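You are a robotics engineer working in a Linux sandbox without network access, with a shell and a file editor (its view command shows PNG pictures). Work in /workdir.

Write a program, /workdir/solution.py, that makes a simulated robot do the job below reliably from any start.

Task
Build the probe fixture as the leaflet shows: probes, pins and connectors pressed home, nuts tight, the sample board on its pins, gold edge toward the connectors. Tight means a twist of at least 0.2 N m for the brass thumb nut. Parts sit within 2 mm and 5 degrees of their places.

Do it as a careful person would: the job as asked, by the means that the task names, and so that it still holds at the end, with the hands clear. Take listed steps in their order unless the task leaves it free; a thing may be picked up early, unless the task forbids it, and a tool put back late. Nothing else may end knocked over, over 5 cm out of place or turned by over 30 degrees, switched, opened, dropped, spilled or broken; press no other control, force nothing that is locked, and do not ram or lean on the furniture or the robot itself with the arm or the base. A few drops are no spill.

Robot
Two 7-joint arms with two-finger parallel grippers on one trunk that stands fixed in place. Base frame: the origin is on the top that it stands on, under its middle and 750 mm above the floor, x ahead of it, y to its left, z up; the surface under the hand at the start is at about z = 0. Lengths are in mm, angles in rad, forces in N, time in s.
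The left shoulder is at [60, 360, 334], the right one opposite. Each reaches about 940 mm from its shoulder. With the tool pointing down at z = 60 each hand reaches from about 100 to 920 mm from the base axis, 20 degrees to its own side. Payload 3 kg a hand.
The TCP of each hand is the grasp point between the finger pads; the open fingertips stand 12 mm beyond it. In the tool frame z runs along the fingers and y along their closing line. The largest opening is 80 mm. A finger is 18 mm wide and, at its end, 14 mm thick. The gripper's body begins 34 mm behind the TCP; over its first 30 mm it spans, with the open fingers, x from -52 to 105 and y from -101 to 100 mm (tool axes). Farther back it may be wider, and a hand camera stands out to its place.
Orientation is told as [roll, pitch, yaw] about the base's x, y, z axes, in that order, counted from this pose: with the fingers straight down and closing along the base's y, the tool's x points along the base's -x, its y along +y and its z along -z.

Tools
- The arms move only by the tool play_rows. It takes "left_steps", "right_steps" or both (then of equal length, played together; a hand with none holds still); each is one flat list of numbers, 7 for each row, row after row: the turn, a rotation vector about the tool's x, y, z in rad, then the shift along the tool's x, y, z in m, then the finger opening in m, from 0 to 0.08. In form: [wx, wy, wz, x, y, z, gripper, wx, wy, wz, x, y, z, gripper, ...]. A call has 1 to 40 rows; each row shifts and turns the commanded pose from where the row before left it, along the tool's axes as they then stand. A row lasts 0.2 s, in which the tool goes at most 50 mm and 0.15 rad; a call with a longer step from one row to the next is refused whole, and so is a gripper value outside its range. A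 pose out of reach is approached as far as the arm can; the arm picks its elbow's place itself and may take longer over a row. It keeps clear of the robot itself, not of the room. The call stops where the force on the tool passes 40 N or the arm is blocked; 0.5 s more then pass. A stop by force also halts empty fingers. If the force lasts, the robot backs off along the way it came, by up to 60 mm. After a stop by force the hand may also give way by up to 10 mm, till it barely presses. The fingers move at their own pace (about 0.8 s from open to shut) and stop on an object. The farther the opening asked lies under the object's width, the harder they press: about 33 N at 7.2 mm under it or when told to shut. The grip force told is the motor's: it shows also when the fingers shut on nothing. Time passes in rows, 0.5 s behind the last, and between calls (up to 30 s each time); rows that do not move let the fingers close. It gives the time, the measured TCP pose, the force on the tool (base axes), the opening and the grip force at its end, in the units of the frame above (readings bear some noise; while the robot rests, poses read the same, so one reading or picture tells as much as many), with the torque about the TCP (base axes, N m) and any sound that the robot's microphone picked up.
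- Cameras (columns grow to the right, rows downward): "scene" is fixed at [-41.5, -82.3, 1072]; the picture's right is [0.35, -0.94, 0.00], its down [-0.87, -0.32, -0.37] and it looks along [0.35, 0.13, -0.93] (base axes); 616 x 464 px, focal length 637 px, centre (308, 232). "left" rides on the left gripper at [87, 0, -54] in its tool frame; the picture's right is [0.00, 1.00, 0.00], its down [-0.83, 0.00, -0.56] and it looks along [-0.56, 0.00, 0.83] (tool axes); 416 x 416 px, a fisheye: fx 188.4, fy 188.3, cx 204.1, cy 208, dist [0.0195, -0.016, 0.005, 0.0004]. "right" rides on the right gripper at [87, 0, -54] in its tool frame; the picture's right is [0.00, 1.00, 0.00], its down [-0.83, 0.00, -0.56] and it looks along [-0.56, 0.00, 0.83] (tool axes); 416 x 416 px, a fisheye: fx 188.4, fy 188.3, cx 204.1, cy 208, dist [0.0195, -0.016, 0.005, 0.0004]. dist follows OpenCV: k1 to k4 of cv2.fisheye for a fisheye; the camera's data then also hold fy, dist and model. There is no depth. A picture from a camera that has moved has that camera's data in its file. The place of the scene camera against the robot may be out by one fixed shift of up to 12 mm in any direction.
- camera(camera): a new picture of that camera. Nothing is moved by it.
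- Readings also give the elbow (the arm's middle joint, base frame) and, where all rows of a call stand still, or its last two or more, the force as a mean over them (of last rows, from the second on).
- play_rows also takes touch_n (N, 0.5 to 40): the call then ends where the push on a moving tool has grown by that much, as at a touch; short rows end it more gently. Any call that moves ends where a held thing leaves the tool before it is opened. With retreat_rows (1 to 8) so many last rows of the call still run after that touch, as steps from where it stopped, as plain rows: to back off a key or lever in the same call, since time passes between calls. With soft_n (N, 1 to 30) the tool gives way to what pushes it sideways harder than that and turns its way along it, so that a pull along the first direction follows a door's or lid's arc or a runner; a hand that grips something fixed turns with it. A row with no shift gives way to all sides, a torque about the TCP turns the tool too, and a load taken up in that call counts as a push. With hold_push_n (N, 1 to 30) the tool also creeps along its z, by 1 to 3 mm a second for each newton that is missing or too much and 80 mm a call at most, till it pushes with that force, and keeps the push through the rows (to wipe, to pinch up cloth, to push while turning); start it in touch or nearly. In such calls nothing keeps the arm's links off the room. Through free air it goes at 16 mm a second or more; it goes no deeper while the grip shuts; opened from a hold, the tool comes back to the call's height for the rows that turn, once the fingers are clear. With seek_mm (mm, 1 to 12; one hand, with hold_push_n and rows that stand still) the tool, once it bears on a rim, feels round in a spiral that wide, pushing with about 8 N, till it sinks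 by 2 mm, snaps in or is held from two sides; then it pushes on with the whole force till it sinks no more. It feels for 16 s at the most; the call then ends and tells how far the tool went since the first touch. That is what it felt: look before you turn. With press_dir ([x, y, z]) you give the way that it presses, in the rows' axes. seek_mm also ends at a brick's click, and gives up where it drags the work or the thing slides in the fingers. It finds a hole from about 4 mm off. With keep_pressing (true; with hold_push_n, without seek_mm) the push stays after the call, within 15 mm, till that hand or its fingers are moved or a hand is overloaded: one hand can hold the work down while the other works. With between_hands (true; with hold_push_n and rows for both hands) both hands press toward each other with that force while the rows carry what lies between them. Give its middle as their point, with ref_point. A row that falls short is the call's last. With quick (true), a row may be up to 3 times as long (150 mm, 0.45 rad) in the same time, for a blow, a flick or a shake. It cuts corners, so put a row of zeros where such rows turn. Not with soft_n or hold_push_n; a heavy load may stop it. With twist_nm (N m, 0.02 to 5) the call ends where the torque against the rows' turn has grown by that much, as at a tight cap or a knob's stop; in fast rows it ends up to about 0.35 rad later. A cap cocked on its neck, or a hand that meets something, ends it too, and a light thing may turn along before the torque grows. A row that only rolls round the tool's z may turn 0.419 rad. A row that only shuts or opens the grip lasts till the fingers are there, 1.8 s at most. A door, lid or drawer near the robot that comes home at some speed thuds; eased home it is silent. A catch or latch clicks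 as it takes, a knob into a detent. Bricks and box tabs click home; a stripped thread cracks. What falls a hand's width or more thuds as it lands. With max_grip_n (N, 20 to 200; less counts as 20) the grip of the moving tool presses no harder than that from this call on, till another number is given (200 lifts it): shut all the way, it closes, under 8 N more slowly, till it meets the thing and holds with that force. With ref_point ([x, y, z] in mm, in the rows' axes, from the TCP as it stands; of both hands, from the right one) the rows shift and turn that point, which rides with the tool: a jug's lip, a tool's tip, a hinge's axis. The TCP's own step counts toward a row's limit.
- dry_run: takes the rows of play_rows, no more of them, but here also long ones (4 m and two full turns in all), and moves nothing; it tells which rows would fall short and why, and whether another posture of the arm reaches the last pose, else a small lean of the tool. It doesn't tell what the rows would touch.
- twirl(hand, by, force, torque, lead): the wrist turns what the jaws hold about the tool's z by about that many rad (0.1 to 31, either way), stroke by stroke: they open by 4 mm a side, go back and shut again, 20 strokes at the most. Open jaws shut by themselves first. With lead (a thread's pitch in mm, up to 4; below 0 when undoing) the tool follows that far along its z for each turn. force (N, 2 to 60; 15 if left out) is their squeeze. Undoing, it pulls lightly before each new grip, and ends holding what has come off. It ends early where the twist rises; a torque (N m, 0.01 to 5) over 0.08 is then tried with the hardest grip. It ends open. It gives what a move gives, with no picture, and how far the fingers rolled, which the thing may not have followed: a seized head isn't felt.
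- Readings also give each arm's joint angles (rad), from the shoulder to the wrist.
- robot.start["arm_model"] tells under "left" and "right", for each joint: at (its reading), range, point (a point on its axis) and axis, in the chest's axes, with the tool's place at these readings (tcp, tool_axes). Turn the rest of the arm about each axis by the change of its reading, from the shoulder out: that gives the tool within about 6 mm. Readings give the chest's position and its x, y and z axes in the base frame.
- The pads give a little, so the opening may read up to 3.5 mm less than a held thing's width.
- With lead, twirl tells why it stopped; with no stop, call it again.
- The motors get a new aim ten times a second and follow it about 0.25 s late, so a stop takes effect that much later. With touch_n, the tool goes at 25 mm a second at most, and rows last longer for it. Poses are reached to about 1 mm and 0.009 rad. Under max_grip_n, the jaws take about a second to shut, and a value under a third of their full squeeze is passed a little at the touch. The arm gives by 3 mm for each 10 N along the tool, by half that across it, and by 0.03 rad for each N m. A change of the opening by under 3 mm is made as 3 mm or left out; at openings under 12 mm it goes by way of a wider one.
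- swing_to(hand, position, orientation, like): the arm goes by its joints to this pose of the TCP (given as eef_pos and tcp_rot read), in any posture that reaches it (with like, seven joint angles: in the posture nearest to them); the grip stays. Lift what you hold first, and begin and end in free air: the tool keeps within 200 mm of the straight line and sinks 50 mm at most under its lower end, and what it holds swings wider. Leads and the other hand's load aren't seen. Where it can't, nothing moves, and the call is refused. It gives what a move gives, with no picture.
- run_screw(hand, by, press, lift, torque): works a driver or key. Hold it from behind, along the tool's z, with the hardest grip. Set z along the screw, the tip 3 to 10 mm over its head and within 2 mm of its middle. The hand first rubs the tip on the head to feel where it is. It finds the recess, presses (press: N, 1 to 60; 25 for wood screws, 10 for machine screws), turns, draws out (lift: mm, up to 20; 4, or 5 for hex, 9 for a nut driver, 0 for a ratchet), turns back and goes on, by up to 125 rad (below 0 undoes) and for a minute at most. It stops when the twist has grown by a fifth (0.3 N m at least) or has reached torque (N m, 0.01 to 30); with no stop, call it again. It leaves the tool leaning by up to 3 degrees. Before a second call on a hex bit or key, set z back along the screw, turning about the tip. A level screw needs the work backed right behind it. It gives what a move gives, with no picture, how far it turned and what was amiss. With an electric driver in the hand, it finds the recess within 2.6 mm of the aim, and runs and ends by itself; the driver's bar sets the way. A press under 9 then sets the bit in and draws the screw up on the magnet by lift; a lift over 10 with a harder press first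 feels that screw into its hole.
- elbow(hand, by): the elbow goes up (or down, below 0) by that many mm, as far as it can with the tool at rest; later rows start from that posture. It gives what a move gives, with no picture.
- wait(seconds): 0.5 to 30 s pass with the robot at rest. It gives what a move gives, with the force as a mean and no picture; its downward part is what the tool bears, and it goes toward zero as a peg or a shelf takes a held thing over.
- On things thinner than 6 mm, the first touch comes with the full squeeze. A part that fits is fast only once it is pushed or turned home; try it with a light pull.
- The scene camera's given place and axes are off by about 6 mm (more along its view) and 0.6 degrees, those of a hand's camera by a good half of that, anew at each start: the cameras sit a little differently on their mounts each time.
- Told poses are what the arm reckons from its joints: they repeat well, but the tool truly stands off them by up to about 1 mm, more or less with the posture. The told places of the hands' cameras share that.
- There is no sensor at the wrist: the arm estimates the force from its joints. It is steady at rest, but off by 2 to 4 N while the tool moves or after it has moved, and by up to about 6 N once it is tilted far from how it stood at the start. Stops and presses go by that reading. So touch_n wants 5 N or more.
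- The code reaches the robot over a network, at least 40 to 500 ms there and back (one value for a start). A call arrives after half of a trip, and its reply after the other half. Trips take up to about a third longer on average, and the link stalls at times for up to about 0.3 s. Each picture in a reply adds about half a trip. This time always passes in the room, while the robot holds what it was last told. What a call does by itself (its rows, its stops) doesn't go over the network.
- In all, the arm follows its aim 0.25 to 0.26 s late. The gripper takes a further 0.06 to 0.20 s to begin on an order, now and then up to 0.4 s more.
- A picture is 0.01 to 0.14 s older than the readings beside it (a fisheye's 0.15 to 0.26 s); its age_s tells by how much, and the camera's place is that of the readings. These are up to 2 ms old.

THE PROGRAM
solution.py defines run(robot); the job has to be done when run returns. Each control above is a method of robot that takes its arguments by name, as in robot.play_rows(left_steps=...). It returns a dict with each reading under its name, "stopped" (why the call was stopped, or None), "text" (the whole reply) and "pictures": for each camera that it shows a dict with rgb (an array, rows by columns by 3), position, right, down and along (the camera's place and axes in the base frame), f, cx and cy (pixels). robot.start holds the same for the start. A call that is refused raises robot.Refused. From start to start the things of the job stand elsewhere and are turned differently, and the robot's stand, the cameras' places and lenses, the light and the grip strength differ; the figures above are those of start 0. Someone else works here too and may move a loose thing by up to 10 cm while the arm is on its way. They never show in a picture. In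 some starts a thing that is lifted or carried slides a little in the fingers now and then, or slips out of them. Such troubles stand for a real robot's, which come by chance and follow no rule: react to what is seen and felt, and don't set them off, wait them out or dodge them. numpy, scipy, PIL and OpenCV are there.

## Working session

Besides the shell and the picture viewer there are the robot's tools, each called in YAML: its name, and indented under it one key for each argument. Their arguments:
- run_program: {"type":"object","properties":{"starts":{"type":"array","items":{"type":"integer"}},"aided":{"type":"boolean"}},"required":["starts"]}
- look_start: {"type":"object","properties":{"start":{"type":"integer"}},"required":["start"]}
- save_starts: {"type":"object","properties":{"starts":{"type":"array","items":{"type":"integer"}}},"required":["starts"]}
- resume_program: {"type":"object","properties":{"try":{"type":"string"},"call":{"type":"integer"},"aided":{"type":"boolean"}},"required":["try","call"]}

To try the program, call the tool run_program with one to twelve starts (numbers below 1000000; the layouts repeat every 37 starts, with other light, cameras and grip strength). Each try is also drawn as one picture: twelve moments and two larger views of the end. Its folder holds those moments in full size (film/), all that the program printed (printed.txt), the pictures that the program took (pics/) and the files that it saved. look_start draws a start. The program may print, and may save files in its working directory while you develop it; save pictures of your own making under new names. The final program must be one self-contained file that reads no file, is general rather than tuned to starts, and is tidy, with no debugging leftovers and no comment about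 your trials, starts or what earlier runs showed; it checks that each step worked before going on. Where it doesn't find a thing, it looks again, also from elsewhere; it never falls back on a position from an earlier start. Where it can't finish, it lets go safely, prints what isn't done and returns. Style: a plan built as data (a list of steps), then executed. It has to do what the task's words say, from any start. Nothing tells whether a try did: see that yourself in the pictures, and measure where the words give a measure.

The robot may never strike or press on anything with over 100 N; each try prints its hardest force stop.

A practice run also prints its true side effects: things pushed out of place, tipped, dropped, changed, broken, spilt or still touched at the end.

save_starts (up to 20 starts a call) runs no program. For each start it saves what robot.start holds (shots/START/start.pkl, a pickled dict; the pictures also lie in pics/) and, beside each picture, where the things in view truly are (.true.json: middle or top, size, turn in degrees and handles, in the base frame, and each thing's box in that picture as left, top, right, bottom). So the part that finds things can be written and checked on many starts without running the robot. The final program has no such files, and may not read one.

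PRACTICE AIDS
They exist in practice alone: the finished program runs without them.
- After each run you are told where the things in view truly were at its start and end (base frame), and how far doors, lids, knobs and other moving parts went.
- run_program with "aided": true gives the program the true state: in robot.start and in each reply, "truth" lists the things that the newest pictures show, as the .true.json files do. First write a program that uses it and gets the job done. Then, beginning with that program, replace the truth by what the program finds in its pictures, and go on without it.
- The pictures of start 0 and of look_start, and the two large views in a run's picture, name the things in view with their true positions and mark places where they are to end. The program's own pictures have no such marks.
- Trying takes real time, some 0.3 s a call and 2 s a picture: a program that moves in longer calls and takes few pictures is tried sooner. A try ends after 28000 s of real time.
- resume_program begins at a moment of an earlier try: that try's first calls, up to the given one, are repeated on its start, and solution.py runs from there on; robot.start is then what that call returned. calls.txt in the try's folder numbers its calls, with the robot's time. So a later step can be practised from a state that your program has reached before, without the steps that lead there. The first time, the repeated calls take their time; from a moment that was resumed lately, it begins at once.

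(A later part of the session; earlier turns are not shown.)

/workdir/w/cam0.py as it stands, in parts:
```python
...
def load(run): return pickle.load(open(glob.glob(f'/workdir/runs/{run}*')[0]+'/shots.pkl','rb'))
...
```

View /workdir/w/m.png

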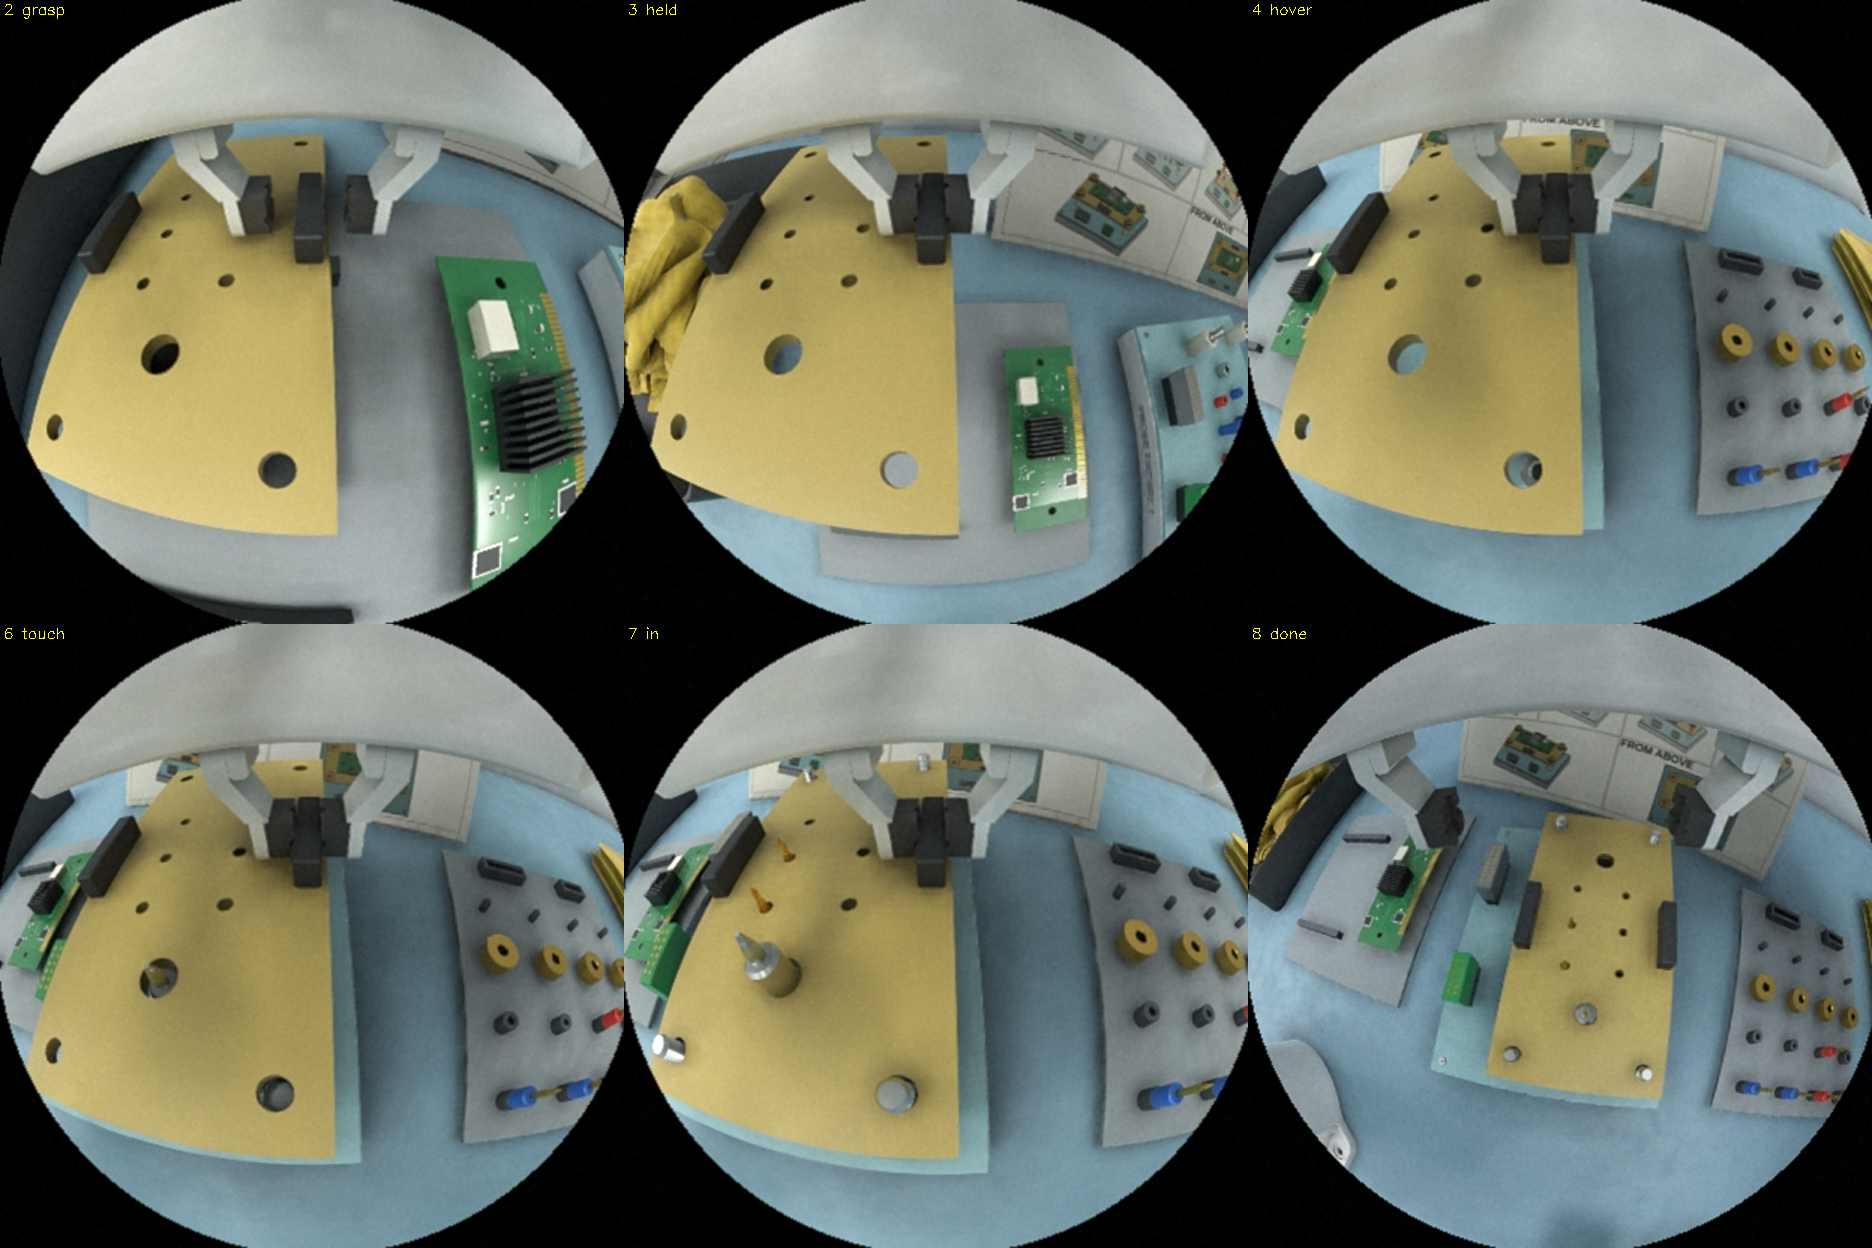

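```bash
cd /workdir && ls && ls w runs && cat w/lib0.py w/arm1.py
```

```text
pics
runs
shots
solution.py
start0
w
runs:
002_start1
004_start0
005_start0
006_start0
007_start0
008_start0

w:
__pycache__
arm1.py
ba0.py
cam0.py
lg.sh
lib0.py
m.png
m2.png
m3.png
mont.py
p0.pkl
sv.py
t1.py
t2.py
t3.py
t4.py
t5.py
t6.py
t7.py
tab.py
v.py
import numpy as np, os, time, pickle
from scipy.spatial.transform import Rotation as Rot
R0=np.diag([-1.,1,-1])
def rot(rpy): return Rot.from_euler('xyz',rpy).as_matrix()@R0
def Rz(a): return Rot.from_euler('z',a).as_matrix()
def tool(yaw,pitch=0,roll=0): return rot([roll,pitch,yaw])
class Dev:
    M=False
    def __init__(s,robot):
        s.robot=robot; s.r=robot.start; s.g={'left':0.08,'right':0.08}; s.shots=[]
        if 'left_eef_pos' not in s.r: s.r=robot.wait(seconds=0.5)
        for h in s.g: s.g[h]=min(0.08,round(s.r[h+'_opening']+0.1)/1000) if s.r[h+'_grip_force']<5 else 0.0
    def pose(s,h): return np.array(s.r[h+'_eef_pos']), rot(s.r[h+'_tcp_rot'])
    def log(s,*a):
        with open('log.txt','a') as f: print(*a,file=f)
    def say(s,h,tag):
        r=s.r; s.log(f"{tag} t={r['clock']} p={r[h+'_eef_pos']} r={r[h+'_tcp_rot']} F={r[h+'_wrist_force']} o={r[h+'_opening']} g={r[h+'_grip_force']} {r['stopped'] or ''}".replace(', ',',')+(f" M={r[h+'_moment']}" if s.M else ''))
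        ex=[l for l in r["text"].split("\n") if not l.startswith(("stopped","stops so",'clock','left_','right_','chest','left joints','right joints'))]
        if ex: s.log('   |',' | '.join(ex))
    def rows(s,h,rows,tag='rows',**k):
        s.r=s.robot.play_rows(**{h+'_steps':[float(x) for r in rows for x in r]},**k); s.say(h,tag); return s.r
    def go(s,h,p,Rb=None,g=None,step=40,still=0,tag='go',**k):
        p0,Ra=s.pose(h); p=np.array(p,float)
        if Rb is None: Rb=Ra
        if g is not None: s.g[h]=g/1000
        rv=Rot.from_matrix(Ra.T@Rb).as_rotvec()
        n=int(max(1,np.ceil(np.linalg.norm(p-p0)/step),np.ceil(np.linalg.norm(rv)/0.14)))
        rows=[];R=Ra
        for i in range(n):
            rows.append(list(rv/n)+list(R.T@(p-p0)/n/1000)+[s.g[h]])
            R=R@Rot.from_rotvec(rv/n).as_matrix()
        rows+=[[0]*6+[s.g[h]]]*still
        return s.rows(h,rows,f'{tag} {np.round(p,1)}',**k)
    def shift(s,h,d,n=1,still=0,**k):
        R=s.pose(h)[1]
        return s.rows(h,[[0,0,0]+list(R.T@np.array(d,float)/n/1000)+[s.g[h]]]*n+[[0]*6+[s.g[h]]]*still,f'shift {d}',**k)
    def grip(s,h,g,n=1,**k):
        s.g[h]=g/1000
        return s.rows(h,[[0]*6+[s.g[h]]]*n,f'grip {g}',**k)
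    def call(s,h,name,**k):
        s.r=getattr(s.robot,name)(**k); s.say(h,name); return s.r
    def cam(s,c,tag=''):
        r=s.robot.camera(camera=c); P=r['pictures'][c]
        s.shots.append(dict(cam=c,pic=P,tag=tag,read={k:v for k,v in s.r.items() if k not in('pictures','text')},truth=r.get('truth')))
        pickle.dump(s.shots,open('shots.pkl','wb'))
        s.log('cam',len(s.shots)-1,c,tag,P['position'],P['age_s'])
        return r
    def look(s,h,target,dist,yaw,pitch,tag=''):
        R=tool(yaw,pitch); al=R@np.array([-0.562,0,0.827]); c=np.array(target)-al*dist
        s.go(h,c-R@np.array([87,0,-54.]),R,still=2); return s.cam(h,tag)

    def fine(s,h,p,R,tol=0.25,n=3):
        for i in range(n):
            if np.linalg.norm(s.pose(h)[0][:2]-np.array(p)[:2])<tol: break
            s.go(h,p,R,tag='fine')
def fr(x,y,yaw):
    return lambda a,b,z: np.array([x,y,0])+Rz(np.radians(yaw))@np.array([a,b,z],float)
from lib0 import *
class D2(Dev):
    """keeps track of the commanded pose"""
    def __init__(s,robot):
        super().__init__(robot); s.aim={h:s.pose(h) for h in s.g}; s.doubt={h:1. for h in s.g}
    def go(s,h,p,Rb=None,g=None,step=45,still=0,tag='go',**k):
        p0,Ra=s.aim[h]; p=np.array(p,float)
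        if Rb is None: Rb=Ra
        if g is not None: s.g[h]=g/1000
        rv=Rot.from_matrix(Ra.T@Rb).as_rotvec()
        n=int(max(1,np.ceil(np.linalg.norm(p-p0)/step),np.ceil(np.linalg.norm(rv)/0.14)))
        rows=[];R=Ra
        for i in range(n):
            rows.append(list(rv/n)+list(R.T@(p-p0)/n/1000)+[s.g[h]]); R=R@Rot.from_rotvec(rv/n).as_matrix()
        rows+=[[0]*6+[s.g[h]]]*still
        r=s.rows(h,rows,f'{tag} {np.round(p,1)}',**k); m,Rm=s.pose(h)
        if r['stopped'] or 'hold_push_n' in k or 'soft_n' in k: s.aim[h]=(m,Rm); s.doubt[h]=9.
        else:
            w=s.doubt[h]/(s.doubt[h]+.4); s.doubt[h]=s.doubt[h]*(1-w)+.002
            s.aim[h]=(p+w*(m-p),Rb@Rot.from_rotvec(w*Rot.from_matrix(Rb.T@Rm).as_rotvec()).as_matrix())
        return r
    def by(s,h,d,**k): return s.go(h,s.aim[h][0]+d,**k)
    def push(s,h,f,n=5,**k): return s.go(h,s.aim[h][0],still=n-1,tag=f'push{f}{k}',hold_push_n=f,**k)
    def call(s,h,name,**k):
        r=super().call(h,name,**k)
        if name!='wait': s.aim[h]=s.pose(h); s.doubt[h]=9.
        return r
```

```bash
cd /workdir && cat solution.py && cat w/cam0.py w/ba0.py w/sv.py w/lg.sh
```

```text
import sys; sys.path.insert(0,'/workdir/w')
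from arm1 import *
def run(robot):
    d=D2(robot); d.M=True
    T=fr(262.05,-104.24,-1.85); B=fr(316.9,129.8,-172.0); Z=np.array([0,0,1.]); yb=np.radians(-172)
    d.go('right',[330,-200,200],tool(0),g=80)
    h='left'; BL=fr(316,130,-172.0)
    def pick(p,R,g,top=140):
        p=np.array(p,float)
        d.go(h,[p[0],p[1],top],R,g=g); d.go(h,p-R[:,2]*30,R); d.go(h,p,R,step=12); d.cam(h,'grasp')
        d.grip(h,0); d.go(h,p+Z*20,R,step=8); d.go(h,[p[0],p[1],top],R)
    R=tool(-0.9)
    d.go(h,[300,100,220],R)
    d.go(h,[300,-150,200],R)
    pick([235.4,-203.4,45],R,30)
    p=BL(-56,20,72); d.go(h,[p[0],p[1],140],R); d.go(h,p+Z*16,R,step=20); d.cam(h,'hover'); d.go(h,p-Z*2,R,step=3,touch_n=6); d.push(h,26,seek_mm=3); d.grip(h,20); d.by(h,Z*70,step=20)
    Rp=Rot.from_euler('xyz',[0.3,-8.6,-175.8],degrees=True).as_matrix(); c=np.array([403,441,25])-3.5*Rp[:,2]
    G=np.diag([1.,-1,-1])
    d.go(h,[380,380,160],Rp@G)
    pick(c+Rp@[0,45,13.5],Rp@G,28,150); d.cam(h,'held')
    Rb=Rz(yb); R=Rb@G
    d.go(h,BL(0,65,150),R); d.go(h,BL(0,65,70+13.5+34),R,step=15,still=2); d.cam(h,'hover'); d.cam('right','side')
    r=d.go(h,BL(0,65,70+13.5-2),R,step=4,touch_n=6); d.cam(h,'touch')
    d.push(h,10,seek_mm=3); d.cam(h,'in')
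    d.grip(h,24); d.by(h,Z*60,step=20); d.go(h,[380,380,200],tool(0),g=80)
    d.look('right',B(0,0,60),200,0.3,0.2,'done')
import numpy as np, cv2, pickle, glob
from scipy.spatial.transform import Rotation as Rot
def load(run): return pickle.load(open(glob.glob(f'/workdir/runs/{run}*')[0]+'/shots.pkl','rb'))
class V:
    def __init__(s,P,e=None):
        s.P=P; s.R0=np.array([P['right'],P['down'],P['along']]); u,_,v=np.linalg.svd(s.R0); s.R0=u@v; s.c0=np.array(P['position']); s.img=P['rgb'].astype(np.float32); s.set(np.zeros(6) if e is None else e)
    def set(s,e): s.R=Rot.from_rotvec(e[:3]).as_matrix()@s.R0; s.c=s.c0+s.R0.T@e[3:]
    def proj(s,X):
        q=(np.asarray(X,float)-s.c)@s.R.T; P=s.P
        if 'dist' not in P: return np.stack([P['cx']+P['f']*q[...,0]/q[...,2],P['cy']+P['f']*q[...,1]/q[...,2]],-1)
        r=np.hypot(q[...,0],q[...,1])+1e-9; t=np.arctan2(r,q[...,2]); k=P['dist']; t2=t*t
        d=t*(1+t2*(k[0]+t2*(k[1]+t2*(k[2]+t2*k[3]))))/r
        return np.stack([P['cx']+P['f']*d*q[...,0],P['cy']+P['fy']*d*q[...,1]],-1)
    def samp(s,uv):
        uv=uv.astype(np.float32); return cv2.remap(s.img,uv[...,0],uv[...,1],cv2.INTER_CUBIC)
    def plane(s,o,a,b,ra,rb,res):
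        A=np.arange(ra[0],ra[1],res);B=np.arange(rb[0],rb[1],res)
        X=np.array(o)+A[None,:,None]*np.array(a)+B[:,None,None]*np.array(b)
        return s.samp(s.proj(X))
"""generic parametric edge fit for measuring geometry"""
import sys; sys.path.insert(0,'/workdir/w')
from cam0 import *
from scipy.optimize import least_squares
def circle(c,r,n=24,a0=0,a1=2*np.pi):
    a=a0+(np.arange(n)+.5)/n*(a1-a0); u=np.stack([np.cos(a),np.sin(a),0*a],1)
    return np.array(c)+r*u, np.stack([-u[:,1],u[:,0],0*a],1)
def line(a,b,n=10,m=0.12):
    a=np.array(a,float);b=np.array(b,float); t=np.linspace(m,1-m,n)[:,None]; return a+(b-a)*t, np.tile((b-a)/np.linalg.norm(b-a),(n,1))
def rect(cx,cy,z,lx,ly,n=8):
    c=[(cx-lx/2,cy-ly/2,z),(cx+lx/2,cy-ly/2,z),(cx+lx/2,cy+ly/2,z),(cx-lx/2,cy+ly/2,z)]
    return [line(c[i],c[(i+1)%4],n) for i in range(4)]
def cylsil(x,y,z0,z1,r,cam,n=5,top=True,bot=True):
    d=np.array([cam[0]-x,cam[1]-y]); a=np.arctan2(d[1],d[0]); b=np.arccos(min(r/np.linalg.norm(d),.99)); o=[]
    for s in(1,-1):
        p=(x+r*np.cos(a+s*b),y+r*np.sin(a+s*b)); o.append(line((*p,z0),(*p,z1),n,.2))
    if top:o.append(circle((x,y,z1),r,8,a+b,a-b+2*np.pi))
    if bot:o.append(circle((x,y,z0),r,8,a-b,a+b))
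    return o
def inview(v,uv):
    r=np.hypot(uv[:,0]-208,uv[:,1]-208); ok=(r<200)&(uv[:,1]<335)
    return ok&~((uv[:,1]>258)&(abs(abs(uv[:,0]-204)-95)<38))
def fit(views,model,p0,free,rng=(3,2,1.5,1.2),show=None,sig={}):
    p=dict(p0)
    def edges(p,v):
        v.set(np.array([p['e%d'%i] for i in range(6)])*[.01,.01,.01,1,1,1])
        R=Rot.from_euler('xyz',[p.get('rx',0),p.get('ry',0),p['yaw']],degrees=True).as_matrix(); t=np.array([p['x'],p['y'],p.get('z',0)])
        E=model(p,R.T@(v.c-t)); X=np.vstack([e[0] for e in E])@R.T+t; T=np.vstack([e[1] for e in E])@R.T
        return X,T
    for L in rng:
        obs=[]
        for v in views:
            X,T=edges(p,v); uv=v.proj(X); t=v.proj(X+.1*T)-uv; t/=np.linalg.norm(t,axis=1,keepdims=True)+1e-9; n=np.stack([-t[:,1],t[:,0]],1)
            s=np.arange(-L-.5,L+.51,.25); I=v.samp(uv[:,None]+s[None,:,None]*n[:,None]); g=np.linalg.norm(I[:,4:]-I[:,:-4],axis=2); s=s[2:-2]
            k=g.argmax(1); ok=(k>0)&(k<len(s)-1)&(g.max(1)>9)&inview(v,uv); k=k.clip(1,len(s)-2); i=np.arange(len(k))
            d=s[k]+.125*(g[i,k-1]-g[i,k+1])/(g[i,k-1]-2*g[i,k]+g[i,k+1]-1e-6)
            obs.append((ok,uv+d[:,None]*n,n))
        def res(q):
            p.update(zip(free,q)); o=[]
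            for v,(ok,m,n) in zip(views,obs): o.append(((v.proj(edges(p,v)[0])-m)*n).sum(1)[ok])
            return np.concatenate(o+[[(p[k]-p0[k])/sig.get(k,20) for k in free]])
        r=least_squares(res,[p[k] for k in free],loss='cauchy',f_scale=.3,max_nfev=8); rr=res(r.x)
    sd=np.sqrt(np.diag(np.linalg.inv(r.jac.T@r.jac)))*.3
    print('n',len(rr),'med',np.median(abs(rr)).round(3),' '.join(f'{k}={p[k]:.2f}({s:.2f})' for k,s in zip(free,sd)))
    if show:
        ims=[]
        for v in [views[i] for i in show[1]]:
            uv=v.proj(edges(p,v)[0]); K=show[2]; lo=np.maximum(uv.min(0)-8,0).astype(int); im=v.P['rgb'][lo[1]:lo[1]+int(800/K),lo[0]:lo[0]+int(800/K),::-1]; im=cv2.resize(im,None,fx=K,fy=K,interpolation=cv2.INTER_CUBIC)
            for q in (uv-lo+.5)*K-.5: cv2.circle(im,(int(round(q[0])),int(round(q[1]))),1,(0,255,255),-1)
            o=np.zeros((800,800,3),np.uint8); o[:im.shape[0],:im.shape[1]]=im[:800,:800]; ims.append(o[::-1,::-1])
        cv2.imwrite(show[0],np.hstack(ims))
    return p
def boxsil(x,y,z0,z1,lx,ly,cam,n=6,top=False):
    E=[]
    for e0,e1 in zip(rect(x,y,z0,lx,ly,n),rect(x,y,z1,lx,ly,n)):
        nrm=np.array([e0[1][0][1],-e0[1][0][0],0]); f=nrm@(cam-e0[0][0])>0
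        E.append(e0 if f else e1)
    return E
"""sv.py run out cols scale [crop=..] idx... : show shots from shots.pkl (turned upright; crop in upright px)"""
import sys, cv2, numpy as np, pickle, glob
run=glob.glob(f'/workdir/runs/{sys.argv[1]}*')[0]
S=pickle.load(open(run+'/shots.pkl','rb'))
out,cols,scale=sys.argv[2],int(sys.argv[3]),float(sys.argv[4]); a=sys.argv[5:]
crop=None; ims=[]
for x in a:
    if x.startswith('crop='): crop=[int(v) for v in x[5:].split(',')] if x[5:] else None; continue
    s=S[int(x)]; i=np.ascontiguousarray(s['pic']['rgb'][:,:,::-1])
    if s['cam']!='scene': i=i[::-1,::-1]
    if crop: i=i[crop[1]:crop[3],crop[0]:crop[2]]
    i=cv2.resize(i,None,fx=scale,fy=scale,interpolation=cv2.INTER_CUBIC if scale>1 else cv2.INTER_AREA)
    cv2.putText(i,f"{x} {s['tag']}",(3,14),0,0.5,(0,255,255),1); ims.append(i)
h=max(i.shape[0] for i in ims); w=max(i.shape[1] for i in ims)
M=np.zeros(((len(ims)+cols-1)//cols*h,cols*w,3),np.uint8)
for k,i in enumerate(ims):
    r,c=divmod(k,cols); M[r*h:r*h+i.shape[0],c*w:c*w+i.shape[1]]=i
cv2.imwrite(out,M)
#!/bin/bash
cut -c1-250 /workdir/runs/$1*/log.txt | sed 's/; the commanded.*M=/ M=/; s/; the commanded.*//; s/stopped in row//; s/(right hand)://; s/(left hand)://; s/the force on the tool changed by as much as was asked/TOUCH/'
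```

View /workdir/start0/pics/000_scene.png

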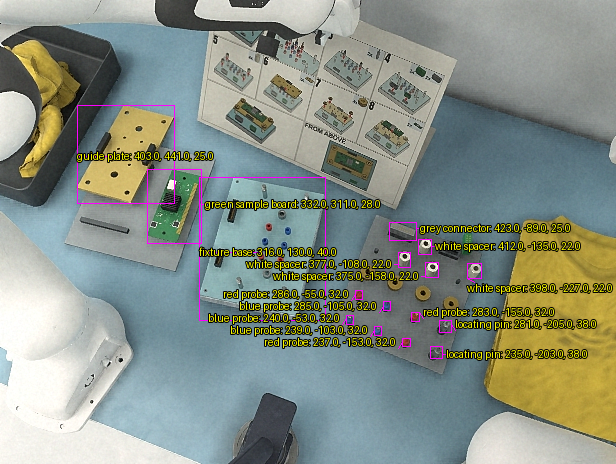

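```bash
cd /workdir && ls runs/008_start0 runs/008_start0/film; cat runs/008_start0/calls.txt | tail -40 | cut -c1-150; w/lg.sh 008
```

```text
runs/008_start0:
calls.txt
film
film.png
log.txt
pics
printed.txt
shots.pkl
solution.py

runs/008_start0/film:
00_0s.png
01_19s.png
02_45s.png
03_62s.png
04_81s.png
05_111s.png
06_139s.png
07_163s.png
08_193s.png
09_227s.png
10_281s.png
11_324s.png
150 259.0 s play_rows
151 261.4 s play_rows
152 264.1 s play_rows
153 265.7 s play_rows
154 267.2 s play_rows
155 268.2 s play_rows
156 269.3 s play_rows
157 269.6 s camera
158 271.2 s play_rows
159 272.2 s play_rows
160 273.2 s play_rows
161 276.4 s play_rows
162 278.2 s play_rows
163 278.5 s camera
164 281.5 s play_rows
165 287.6 s play_rows
166 288.8 s play_rows
167 290.4 s play_rows
168 293.0 s play_rows
169 294.5 s play_rows
170 295.7 s play_rows
171 297.1 s play_rows
172 297.4 s camera
173 299.4 s play_rows
174 300.8 s play_rows
175 302.3 s play_rows
176 302.6 s camera
177 305.9 s play_rows
178 307.8 s play_rows
179 308.1 s camera
180 308.5 s camera
181 311.0 s play_rows
182 311.3 s camera
183 314.6 s play_rows
184 314.9 s camera
185 316.3 s play_rows
186 317.7 s play_rows
187 320.9 s play_rows
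188 323.7 s play_rows
189 324.0 s camera
go [ 330. -200.  200.] t=261.4 p=[330.3,-200.5,199.7] r=[0.007,-0.002,0.0] F=[0.5,1.4,0.1] o=79.6 g=0.0  M=[-0.1, 0.12, -0.23]
go [300. 100. 220.] t=264.1 p=[299.0,100.0,219.9] r=[0.0,0.002,-0.898] F=[-0.8,-0.5,0.4] o=79.9 g=0.0  M=[-0.11, 0.05, -0.12]
go [ 300. -150.  200.] t=265.7 p=[300.4,-57.2,207.7] r=[-0.019,-0.021,-0.885] F=[-0.4,20.8,0.9] o=79.9 g=0.0  M=[-1.5, 0.04, 0.34]
   | left hand out of reach, approached as far as the arm can: row 4 (row 4: the arm would meet the other arm; short by 5.0 mm and 0.0 rad)
go [ 235.4 -203.4  140. ] t=267.2 p=[300.4,-57.1,207.2] r=[-0.021,-0.024,-0.888] F=[-0.7,21.9,1.0] o=29.9 g=0.0  M=[-1.49, -0.02, 0.37]
   | left hand out of reach, approached as far as the arm can: row 1 (row 1: the arm would meet the other arm; short by 43.0 mm and 0.0 rad)
go [ 235.4 -203.4   75. ] t=268.2 p=[300.4,-57.1,207.2] r=[-0.021,-0.024,-0.888] F=[-0.8,21.8,1.0] o=29.9 g=0.0  M=[-1.47, -0.03, 0.4]
   | left hand out of reach, approached as far as the arm can: row 1 (row 1: the arm would meet the other arm; short by 32.0 mm and 0.0 rad)
go [ 235.4 -203.4   45. ] t=269.3 p=[300.4,-57.1,207.5] r=[-0.021,-0.024,-0.888] F=[-0.5,21.7,0.3] o=29.9 g=0.0  M=[-1.41, -0.01, 0.37]
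   | left hand out of reach, approached as far as the arm can: row 1 (row 1: the arm would meet the other arm; short by 12.0 mm and 0.0 rad)
cam 0 left grasp [246.2  12.1 258.3] 0.194
grip 0 t=271.2 p=[300.3,-57.2,207.2] r=[-0.021,-0.026,-0.881] F=[-1.3,21.9,0.7] o=0.0 g=25.8  M=[-1.49, 0.03, 0.31]
go [ 235.4 -203.4   65. ] t=272.2 p=[300.3,-57.2,207.2] r=[-0.021,-0.026,-0.883] F=[-1.3,22.0,0.6] o=0.0 g=25.4  M=[-1.49, 0.03, 0.31]
   | left hand out of reach, approached as far as the arm can: row 1 (row 1: the arm would meet the other arm; short by 7.0 mm and 0.0 rad)
go [ 235.4 -203.4  140. ] t=273.2 p=[300.3,-57.2,207.2] r=[-0.021,-0.026,-0.882] F=[-1.3,21.9,0.6] o=0.0 g=25.7  M=[-1.5, 0.04, 0.31]
   | left hand out of reach, approached as far as the arm can: row 1 (row 1: the arm would meet the other arm; short by 29.0 mm and 0.0 rad)
go [374.2 118.  140. ] t=276.4 p=[429.7,238.4,199.3] r=[0.0,0.002,-0.902] F=[-0.6,0.5,-1.2] o=0.0 g=25.8  M=[-0.13, 0.09, 0.04]
go [374.2 118.   88. ] t=278.2 p=[422.6,222.1,139.5] r=[0.0,0.002,-0.902] F=[0.1,0.5,0.4] o=0.0 g=25.3  M=[-0.14, 0.04, 0.07]
cam 1 left hover [369.6 289.9 192.8] 0.208
go [374.2 118.   70. ] t=281.5 p=[416.9,210.3,115.0] r=[0.0,0.002,-0.902] F=[0.7,1.3,0.4] o=0.0 g=25.6  M=[-0.18, 0.15, 0.05]
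push26{'seek_mm': 3} [379.  128.2  75. ] t=287.6 p=[417.0,210.0,46.5] r=[0.0,-0.001,-0.903] F=[0.2,0.4,0.3] o=0.0 g=0.1  5  the force on the tool passed its limit at 40 N (the readings are from after the stop)
grip 20 t=288.8 p=[417.1,210.1,46.4] r=[0.0,-0.001,-0.903] F=[0.0,0.5,0.1] o=20.1 g=0.0  M=[-0.04, 0.1, -0.02]
go [417.  210.  116.5] t=290.4 p=[416.7,209.4,116.8] r=[0.002,-0.001,-0.903] F=[-0.5,-0.2,-1.2] o=20.1 g=0.0  M=[-0.14, 0.07, -0.02]
go [380. 380. 160.] t=293.0 p=[380.2,380.8,159.4] r=[-0.004,0.15,0.077] F=[0.1,-0.4,-0.6] o=20.1 g=0.0  M=[0.0, -0.01, 0.02]
go [407.8 396.3 150. ] t=294.5 p=[408.9,396.2,149.6] r=[-0.004,0.15,0.075] F=[0.4,-1.2,-1.4] o=27.9 g=0.0  M=[0.09, 0.09, -0.04]
go [412.3 396.8  64.8] t=295.7 p=[412.5,397.3,65.1] r=[-0.004,0.152,0.075] F=[-0.4,-0.6,-1.2] o=27.9 g=0.1  M=[-0.08, -0.06, -0.03]
go [407.8 396.3  35.1] t=297.1 p=[408.0,396.1,34.7] r=[-0.004,0.15,0.075] F=[-0.9,-0.5,-2.5] o=27.9 g=0.0  M=[-0.02, -0.08, 0.06]
cam 2 left grasp [330.5 390.2 100.3] 0.208
grip 0 t=299.4 p=[408.1,395.9,34.9] r=[-0.004,0.15,0.075] F=[-0.4,-1.0,-2.4] o=9.9 g=33.3  M=[-0.01, -0.07, 0.0]
go [407.8 396.3  55.1] t=300.8 p=[407.5,395.8,54.7] r=[-0.007,0.15,0.075] F=[-0.1,-0.5,-4.0] o=9.9 g=33.0  M=[-0.15, -0.08, -0.11]
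go [407.8 396.3 150. ] t=302.3 p=[407.7,397.4,150.3] r=[-0.007,0.15,0.075] F=[-0.1,0.5,-3.2] o=9.9 g=32.9  M=[-0.2, -0.03, 0.1]
cam 3 left held [330.8 391.5 215.3] 0.183
go [325.   65.6 150. ] t=305.9 p=[324.5,67.2,150.7] r=[-0.003,0.004,0.133] F=[0.1,-0.8,-2.3] o=9.9 g=33.0  M=[-0.2, 0.07, -0.05]
go [325.   65.6 117.5] t=307.8 p=[323.8,66.7,118.0] r=[-0.002,0.004,0.131] F=[1.2,-0.5,-3.2] o=9.9 g=33.0  M=[-0.14, 0.07, 0.06]
cam 4 left hover [238.4  55.6 171.3] 0.198
cam 5 right side [ 243.4 -200.8  252.7] 0.175
go [325.   65.6  81.5] t=311.0 p=[324.7,66.3,98.5] r=[-0.003,0.004,0.133] F=[-0.1,-0.6,-2.6] o=9.9 g=32.6  7  TOUCH
cam 6 left touch [239.4  55.1 151.9] 0.196
push10{'seek_mm': 3} [324.7  66.3  98.5] t=314.6 p=[325.1,65.2,83.0] r=[0.012,-0.002,0.138] F=[-0.2,0.1,-4.3] o=9.9 g=33.3  5  it sank and bears again,or is held from two sides M=[
   | the left tool went since the first touch: [0.1, -1.1, -14.7]
cam 7 left in [239.4  52.5 135.9] 0.184
grip 24 t=316.3 p=[325.3,65.1,83.1] r=[0.012,-0.002,0.138] F=[-0.1,0.2,-2.5] o=23.8 g=0.0  M=[-0.07, 0.15, -0.01]
go [325.1  65.2 143. ] t=317.7 p=[324.6,65.1,142.6] r=[0.012,-0.002,0.138] F=[-0.1,-0.9,-1.3] o=23.8 g=0.0  M=[0.08, 0.02, 0.0]
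go [380. 380. 200.] t=320.9 p=[379.8,378.5,199.9] r=[-0.003,0.0,0.005] F=[-0.4,-0.5,0.0] o=79.9 g=0.0  M=[-0.02, -0.01, -0.01]
go [314.3 129.  174.2] t=323.7 p=[314.2,129.5,171.7] r=[-0.003,0.202,0.295] F=[2.5,-0.4,1.0] o=79.6 g=0.0  M=[-0.02, 0.18, -0.1]
cam 8 right done [243.5 106.8 241.2] 0.18
```

```bash
cd /workdir && python3 - <<'E'
import sys; sys.path.insert(0,'w')
from cam0 import *
for r in ('005','007'):
    S=load(r)
    print(r,[(i,s['cam'][0],s['tag']) for i,s in enumerate(S)])
E
cat shots/0/pics/000_scene.true.json | head -c 2500; sed -n 1,60p runs/007_start0/solution.py
```

```text
005 [(0, 'r', ''), (1, 'r', ''), (2, 'r', 'g40'), (3, 'r', 'g20'), (4, 'r', 'g0'), (5, 'r', 'base'), (6, 'r', 'base'), (7, 'r', 'base'), (8, 'r', 'base'), (9, 'r', 'base'), (10, 'r', 'base'), (11, 'r', 'base'), (12, 'r', 'base'), (13, 'r', 'low'), (14, 'r', 'hdr'), (15, 'r', 'hdr'), (16, 'r', 'probes'), (17, 'r', 'pins'), (18, 'r', 'conn'), (19, 'r', 'conn'), (20, 'r', 'conn'), (21, 'r', 'conn'), (22, 'l', 'board'), (23, 'l', 'board'), (24, 'l', 'plate'), (25, 'l', 'plate')]
007 [(0, 'r', 'grasp'), (1, 'r', 'hover'), (2, 'r', 'in'), (3, 'r', 'grasp'), (4, 'r', 'hover'), (5, 'r', 'in'), (6, 'r', 'grasp'), (7, 'r', 'hover'), (8, 'r', 'in'), (9, 'r', 'grasp'), (10, 'r', 'hover'), (11, 'r', 'in'), (12, 'r', 'grasp'), (13, 'r', 'hover'), (14, 'r', 'in'), (15, 'r', 'grasp'), (16, 'r', 'hover'), (17, 'r', 'in'), (18, 'r', 'grasp'), (19, 'r', 'hover'), (20, 'r', 'in'), (21, 'r', 'grasp'), (22, 'r', 'hover'), (23, 'r', 'in'), (24, 'r', 'grasp'), (25, 'r', 'hover'), (26, 'r', 'in'), (27, 'r', 'grasp'), (28, 'r', 'hover'), (29, 'r', 'in'), (30, 'r', 'done')]
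{"time_s": 0.0, "things": [{"name": "fixture base", "centre": [316.0, 130.0, 40.0], "size": [230.0, 170.0, 79.0], "yaw": -172.0, "tilt": 0, "foot_top_z": [0.0, 79.0], "box": [199, 177, 325, 320]}, {"name": "white spacer", "centre": [412.0, -135.0, 22.0], "size": [17.0, 17.0, 29.0], "yaw": 73.0, "tilt": 0, "foot_top_z": [7.0, 36.0], "box": [418, 239, 431, 254]}, {"name": "white spacer", "centre": [377.0, -108.0, 22.0], "size": [17.0, 17.0, 29.0], "yaw": -92.0, "tilt": 0, "foot_top_z": [7.0, 36.0], "box": [398, 252, 410, 267]}, {"name": "white spacer", "centre": [375.0, -158.0, 22.0], "size": [17.0, 17.0, 29.0], "yaw": -92.0, "tilt": 0, "foot_top_z": [7.0, 36.0], "box": [425, 262, 438, 277]}, {"name": "white spacer", "centre": [398.0, -227.0, 22.0], "size": [17.0, 17.0, 29.0], "yaw": -39.0, "tilt": 0, "foot_top_z": [7.0, 36.0], "box": [467, 263, 481, 278]}, {"name": "guide plate", "centre": [403.0, 441.0, 25.0], "size": [204.0, 104.0, 19.0], "yaw": -176.0, "tilt": 9, "foot_top_z": [0.0, 49.0], "box": [77, 105, 174, 203]}, {"name": "green sample board", "centre": [332.0, 311.0, 28.0], "size": [136.0, 56.0, 18.0], "yaw": 6.0, "tilt": 0, "foot_top_z": [19.0, 37.0], "box": [147, 169, 201, 243]}, {"name": "red probe", "centre": [237.0, -153.0, 32.0], "size": [11.0, 11.0, 46.0], "yaw": -92.0, "tilt": 0, "foot_top_z": [9.0, 55.0], "box": [402, 338, 410, 346]}, {"name": "blue probe", "centre": [240.0, -53.0, 32.0], "size": [11.0, 11.0, 46.0], "yaw": -92.0, "tilt": 0, "foot_top_z": [9.0, 55.0], "box": [346, 315, 353, 324]}, {"name": "red probe", "centre": [283.0, -155.0, 32.0], "size": [11.0, 11.0, 46.0], "yaw": -92.0, "tilt": 0, "foot_top_z": [9.0, 55.0], "box": [411, 312, 419, 321]}, {"name": "blue probe", "centre": [239.0, -103.0, 32.0], "size": [11.0, 11.0, 46.0], "yaw": -92.0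, "tilt": 0, "foot_top_z": [9.0, 55.0], "box": [374, 326, 381, 335]}, {"name": "blue probe", "centre": [285.0, -105.0, 32.0], "size": [11.0, 11.0, 46.0], "yaw": -92.0, "tilt": 0, "foot_top_z": [9.0, 55.0], "box": [383, 301, 390, 310]}, {"name": "red probe", "centre": [286.0, -55.0, 32.0], "size": [11.0, 11.0, 46.0], "yaw": -92.0, "tilt": 0, "foot_top_z": [9.0, 55.0], "box": [355, 290, 362, 299]}, {"name": "locating pin", "centre": [235.0, -203.0, 38.0], "size": [12.0, 12.0, 58.0], "yaw": -92.0, "tilt": 0, "foot_top_z": [9.0, 67.0], "box": [430, 346, 442, 358]}, {"name": "locating pin", "centre": [281.0, -205.0, 38.0], "size": [12.0, 12.0, 58.0], "yaw": -92.0, "tilt": 0, "foot_top_z": [9.0, 6import sys; sys.path.insert(0,'/workdir/w')
from arm1 import *
def run(robot):
    d=D2(robot); h='right'
    T=fr(262.35,-105.24,-1.85); B=fr(317.27,128.76,-172.0); Z=np.array([0,0,1.]); yb=np.radians(-172)
    d.go('left',[400,450,300])
    def pick(p,R,g):
        p=np.array(p,float)
        d.go(h,[p[0],p[1],140],R,g=g); d.go(h,p+Z*30,R); d.go(h,p,R,step=12); d.cam(h,'grasp')
        d.grip(h,0); d.go(h,p+Z*20,R,step=8); d.go(h,[p[0],p[1],140],R)
    def put(p,R,f,g,up=16,seek=3):
        d.log('--- put')
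        d.go(h,[p[0],p[1],140],R); d.go(h,p+Z*up,R,step=20); d.cam(h,'hover')
        d.go(h,p-Z*2,R,step=3,touch_n=6)
        d.push(h,f,seek_mm=seek); d.cam(h,'in')
        d.grip(h,g); d.by(h,Z*60,step=20)
    R=tool(0.7)
    pick(T(23,50,33.5),R,30); put(B(28,3,60.5),R,18,20)
    pick(T(23,0,33.5),R,30); put(B(0,3,60.5),R,18,20)
    pick(T(23,-100,45),R,30); put(B(56,20,72),R,26,20)
    pick(T(-23,-100,45),R,30); put(B(-56,20,72),R,26,20)
    # grey connector: closing across its thickness
    pick([423.5,-89.6,36],tool(np.radians(-92+180)),30); put(B(-45,-66,61),tool(yb+np.pi),26,24)
    pick([441.5,-203.5,32],tool(np.radians(-167+180)),30); put(B(45,-66,61),tool(yb+np.pi),26,24)
    R=tool(0.7)
    for p,q in (((377.6,-108.6),(86,58)),((375.6,-158.6),(86,-18)),((412.6,-135.6),(-86,58)),((398.6,-227.8),(-86,-18))):
        pick([*p,37],R,30); d.log('--- spacer')
        d.go(h,B(*q,140),R); d.go(h,B(*q,115),R,step=20); d.cam(h,'hover')
        r=d.go(h,B(*q,67),R,step=5,touch_n=6)
        if r['stopped']: d.push(h,8,seek_mm=3)
        d.cam(h,'in'); d.grip(h,26); d.by(h,Z*60,step=20)
    d.look(h,B(0,0,40),230,0.3,0.2,'done')
```

```bash
cd /workdir && python3 w/sv.py 005 w/m.png 2 2 16 17 18 20
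```

```text
(no output)
```

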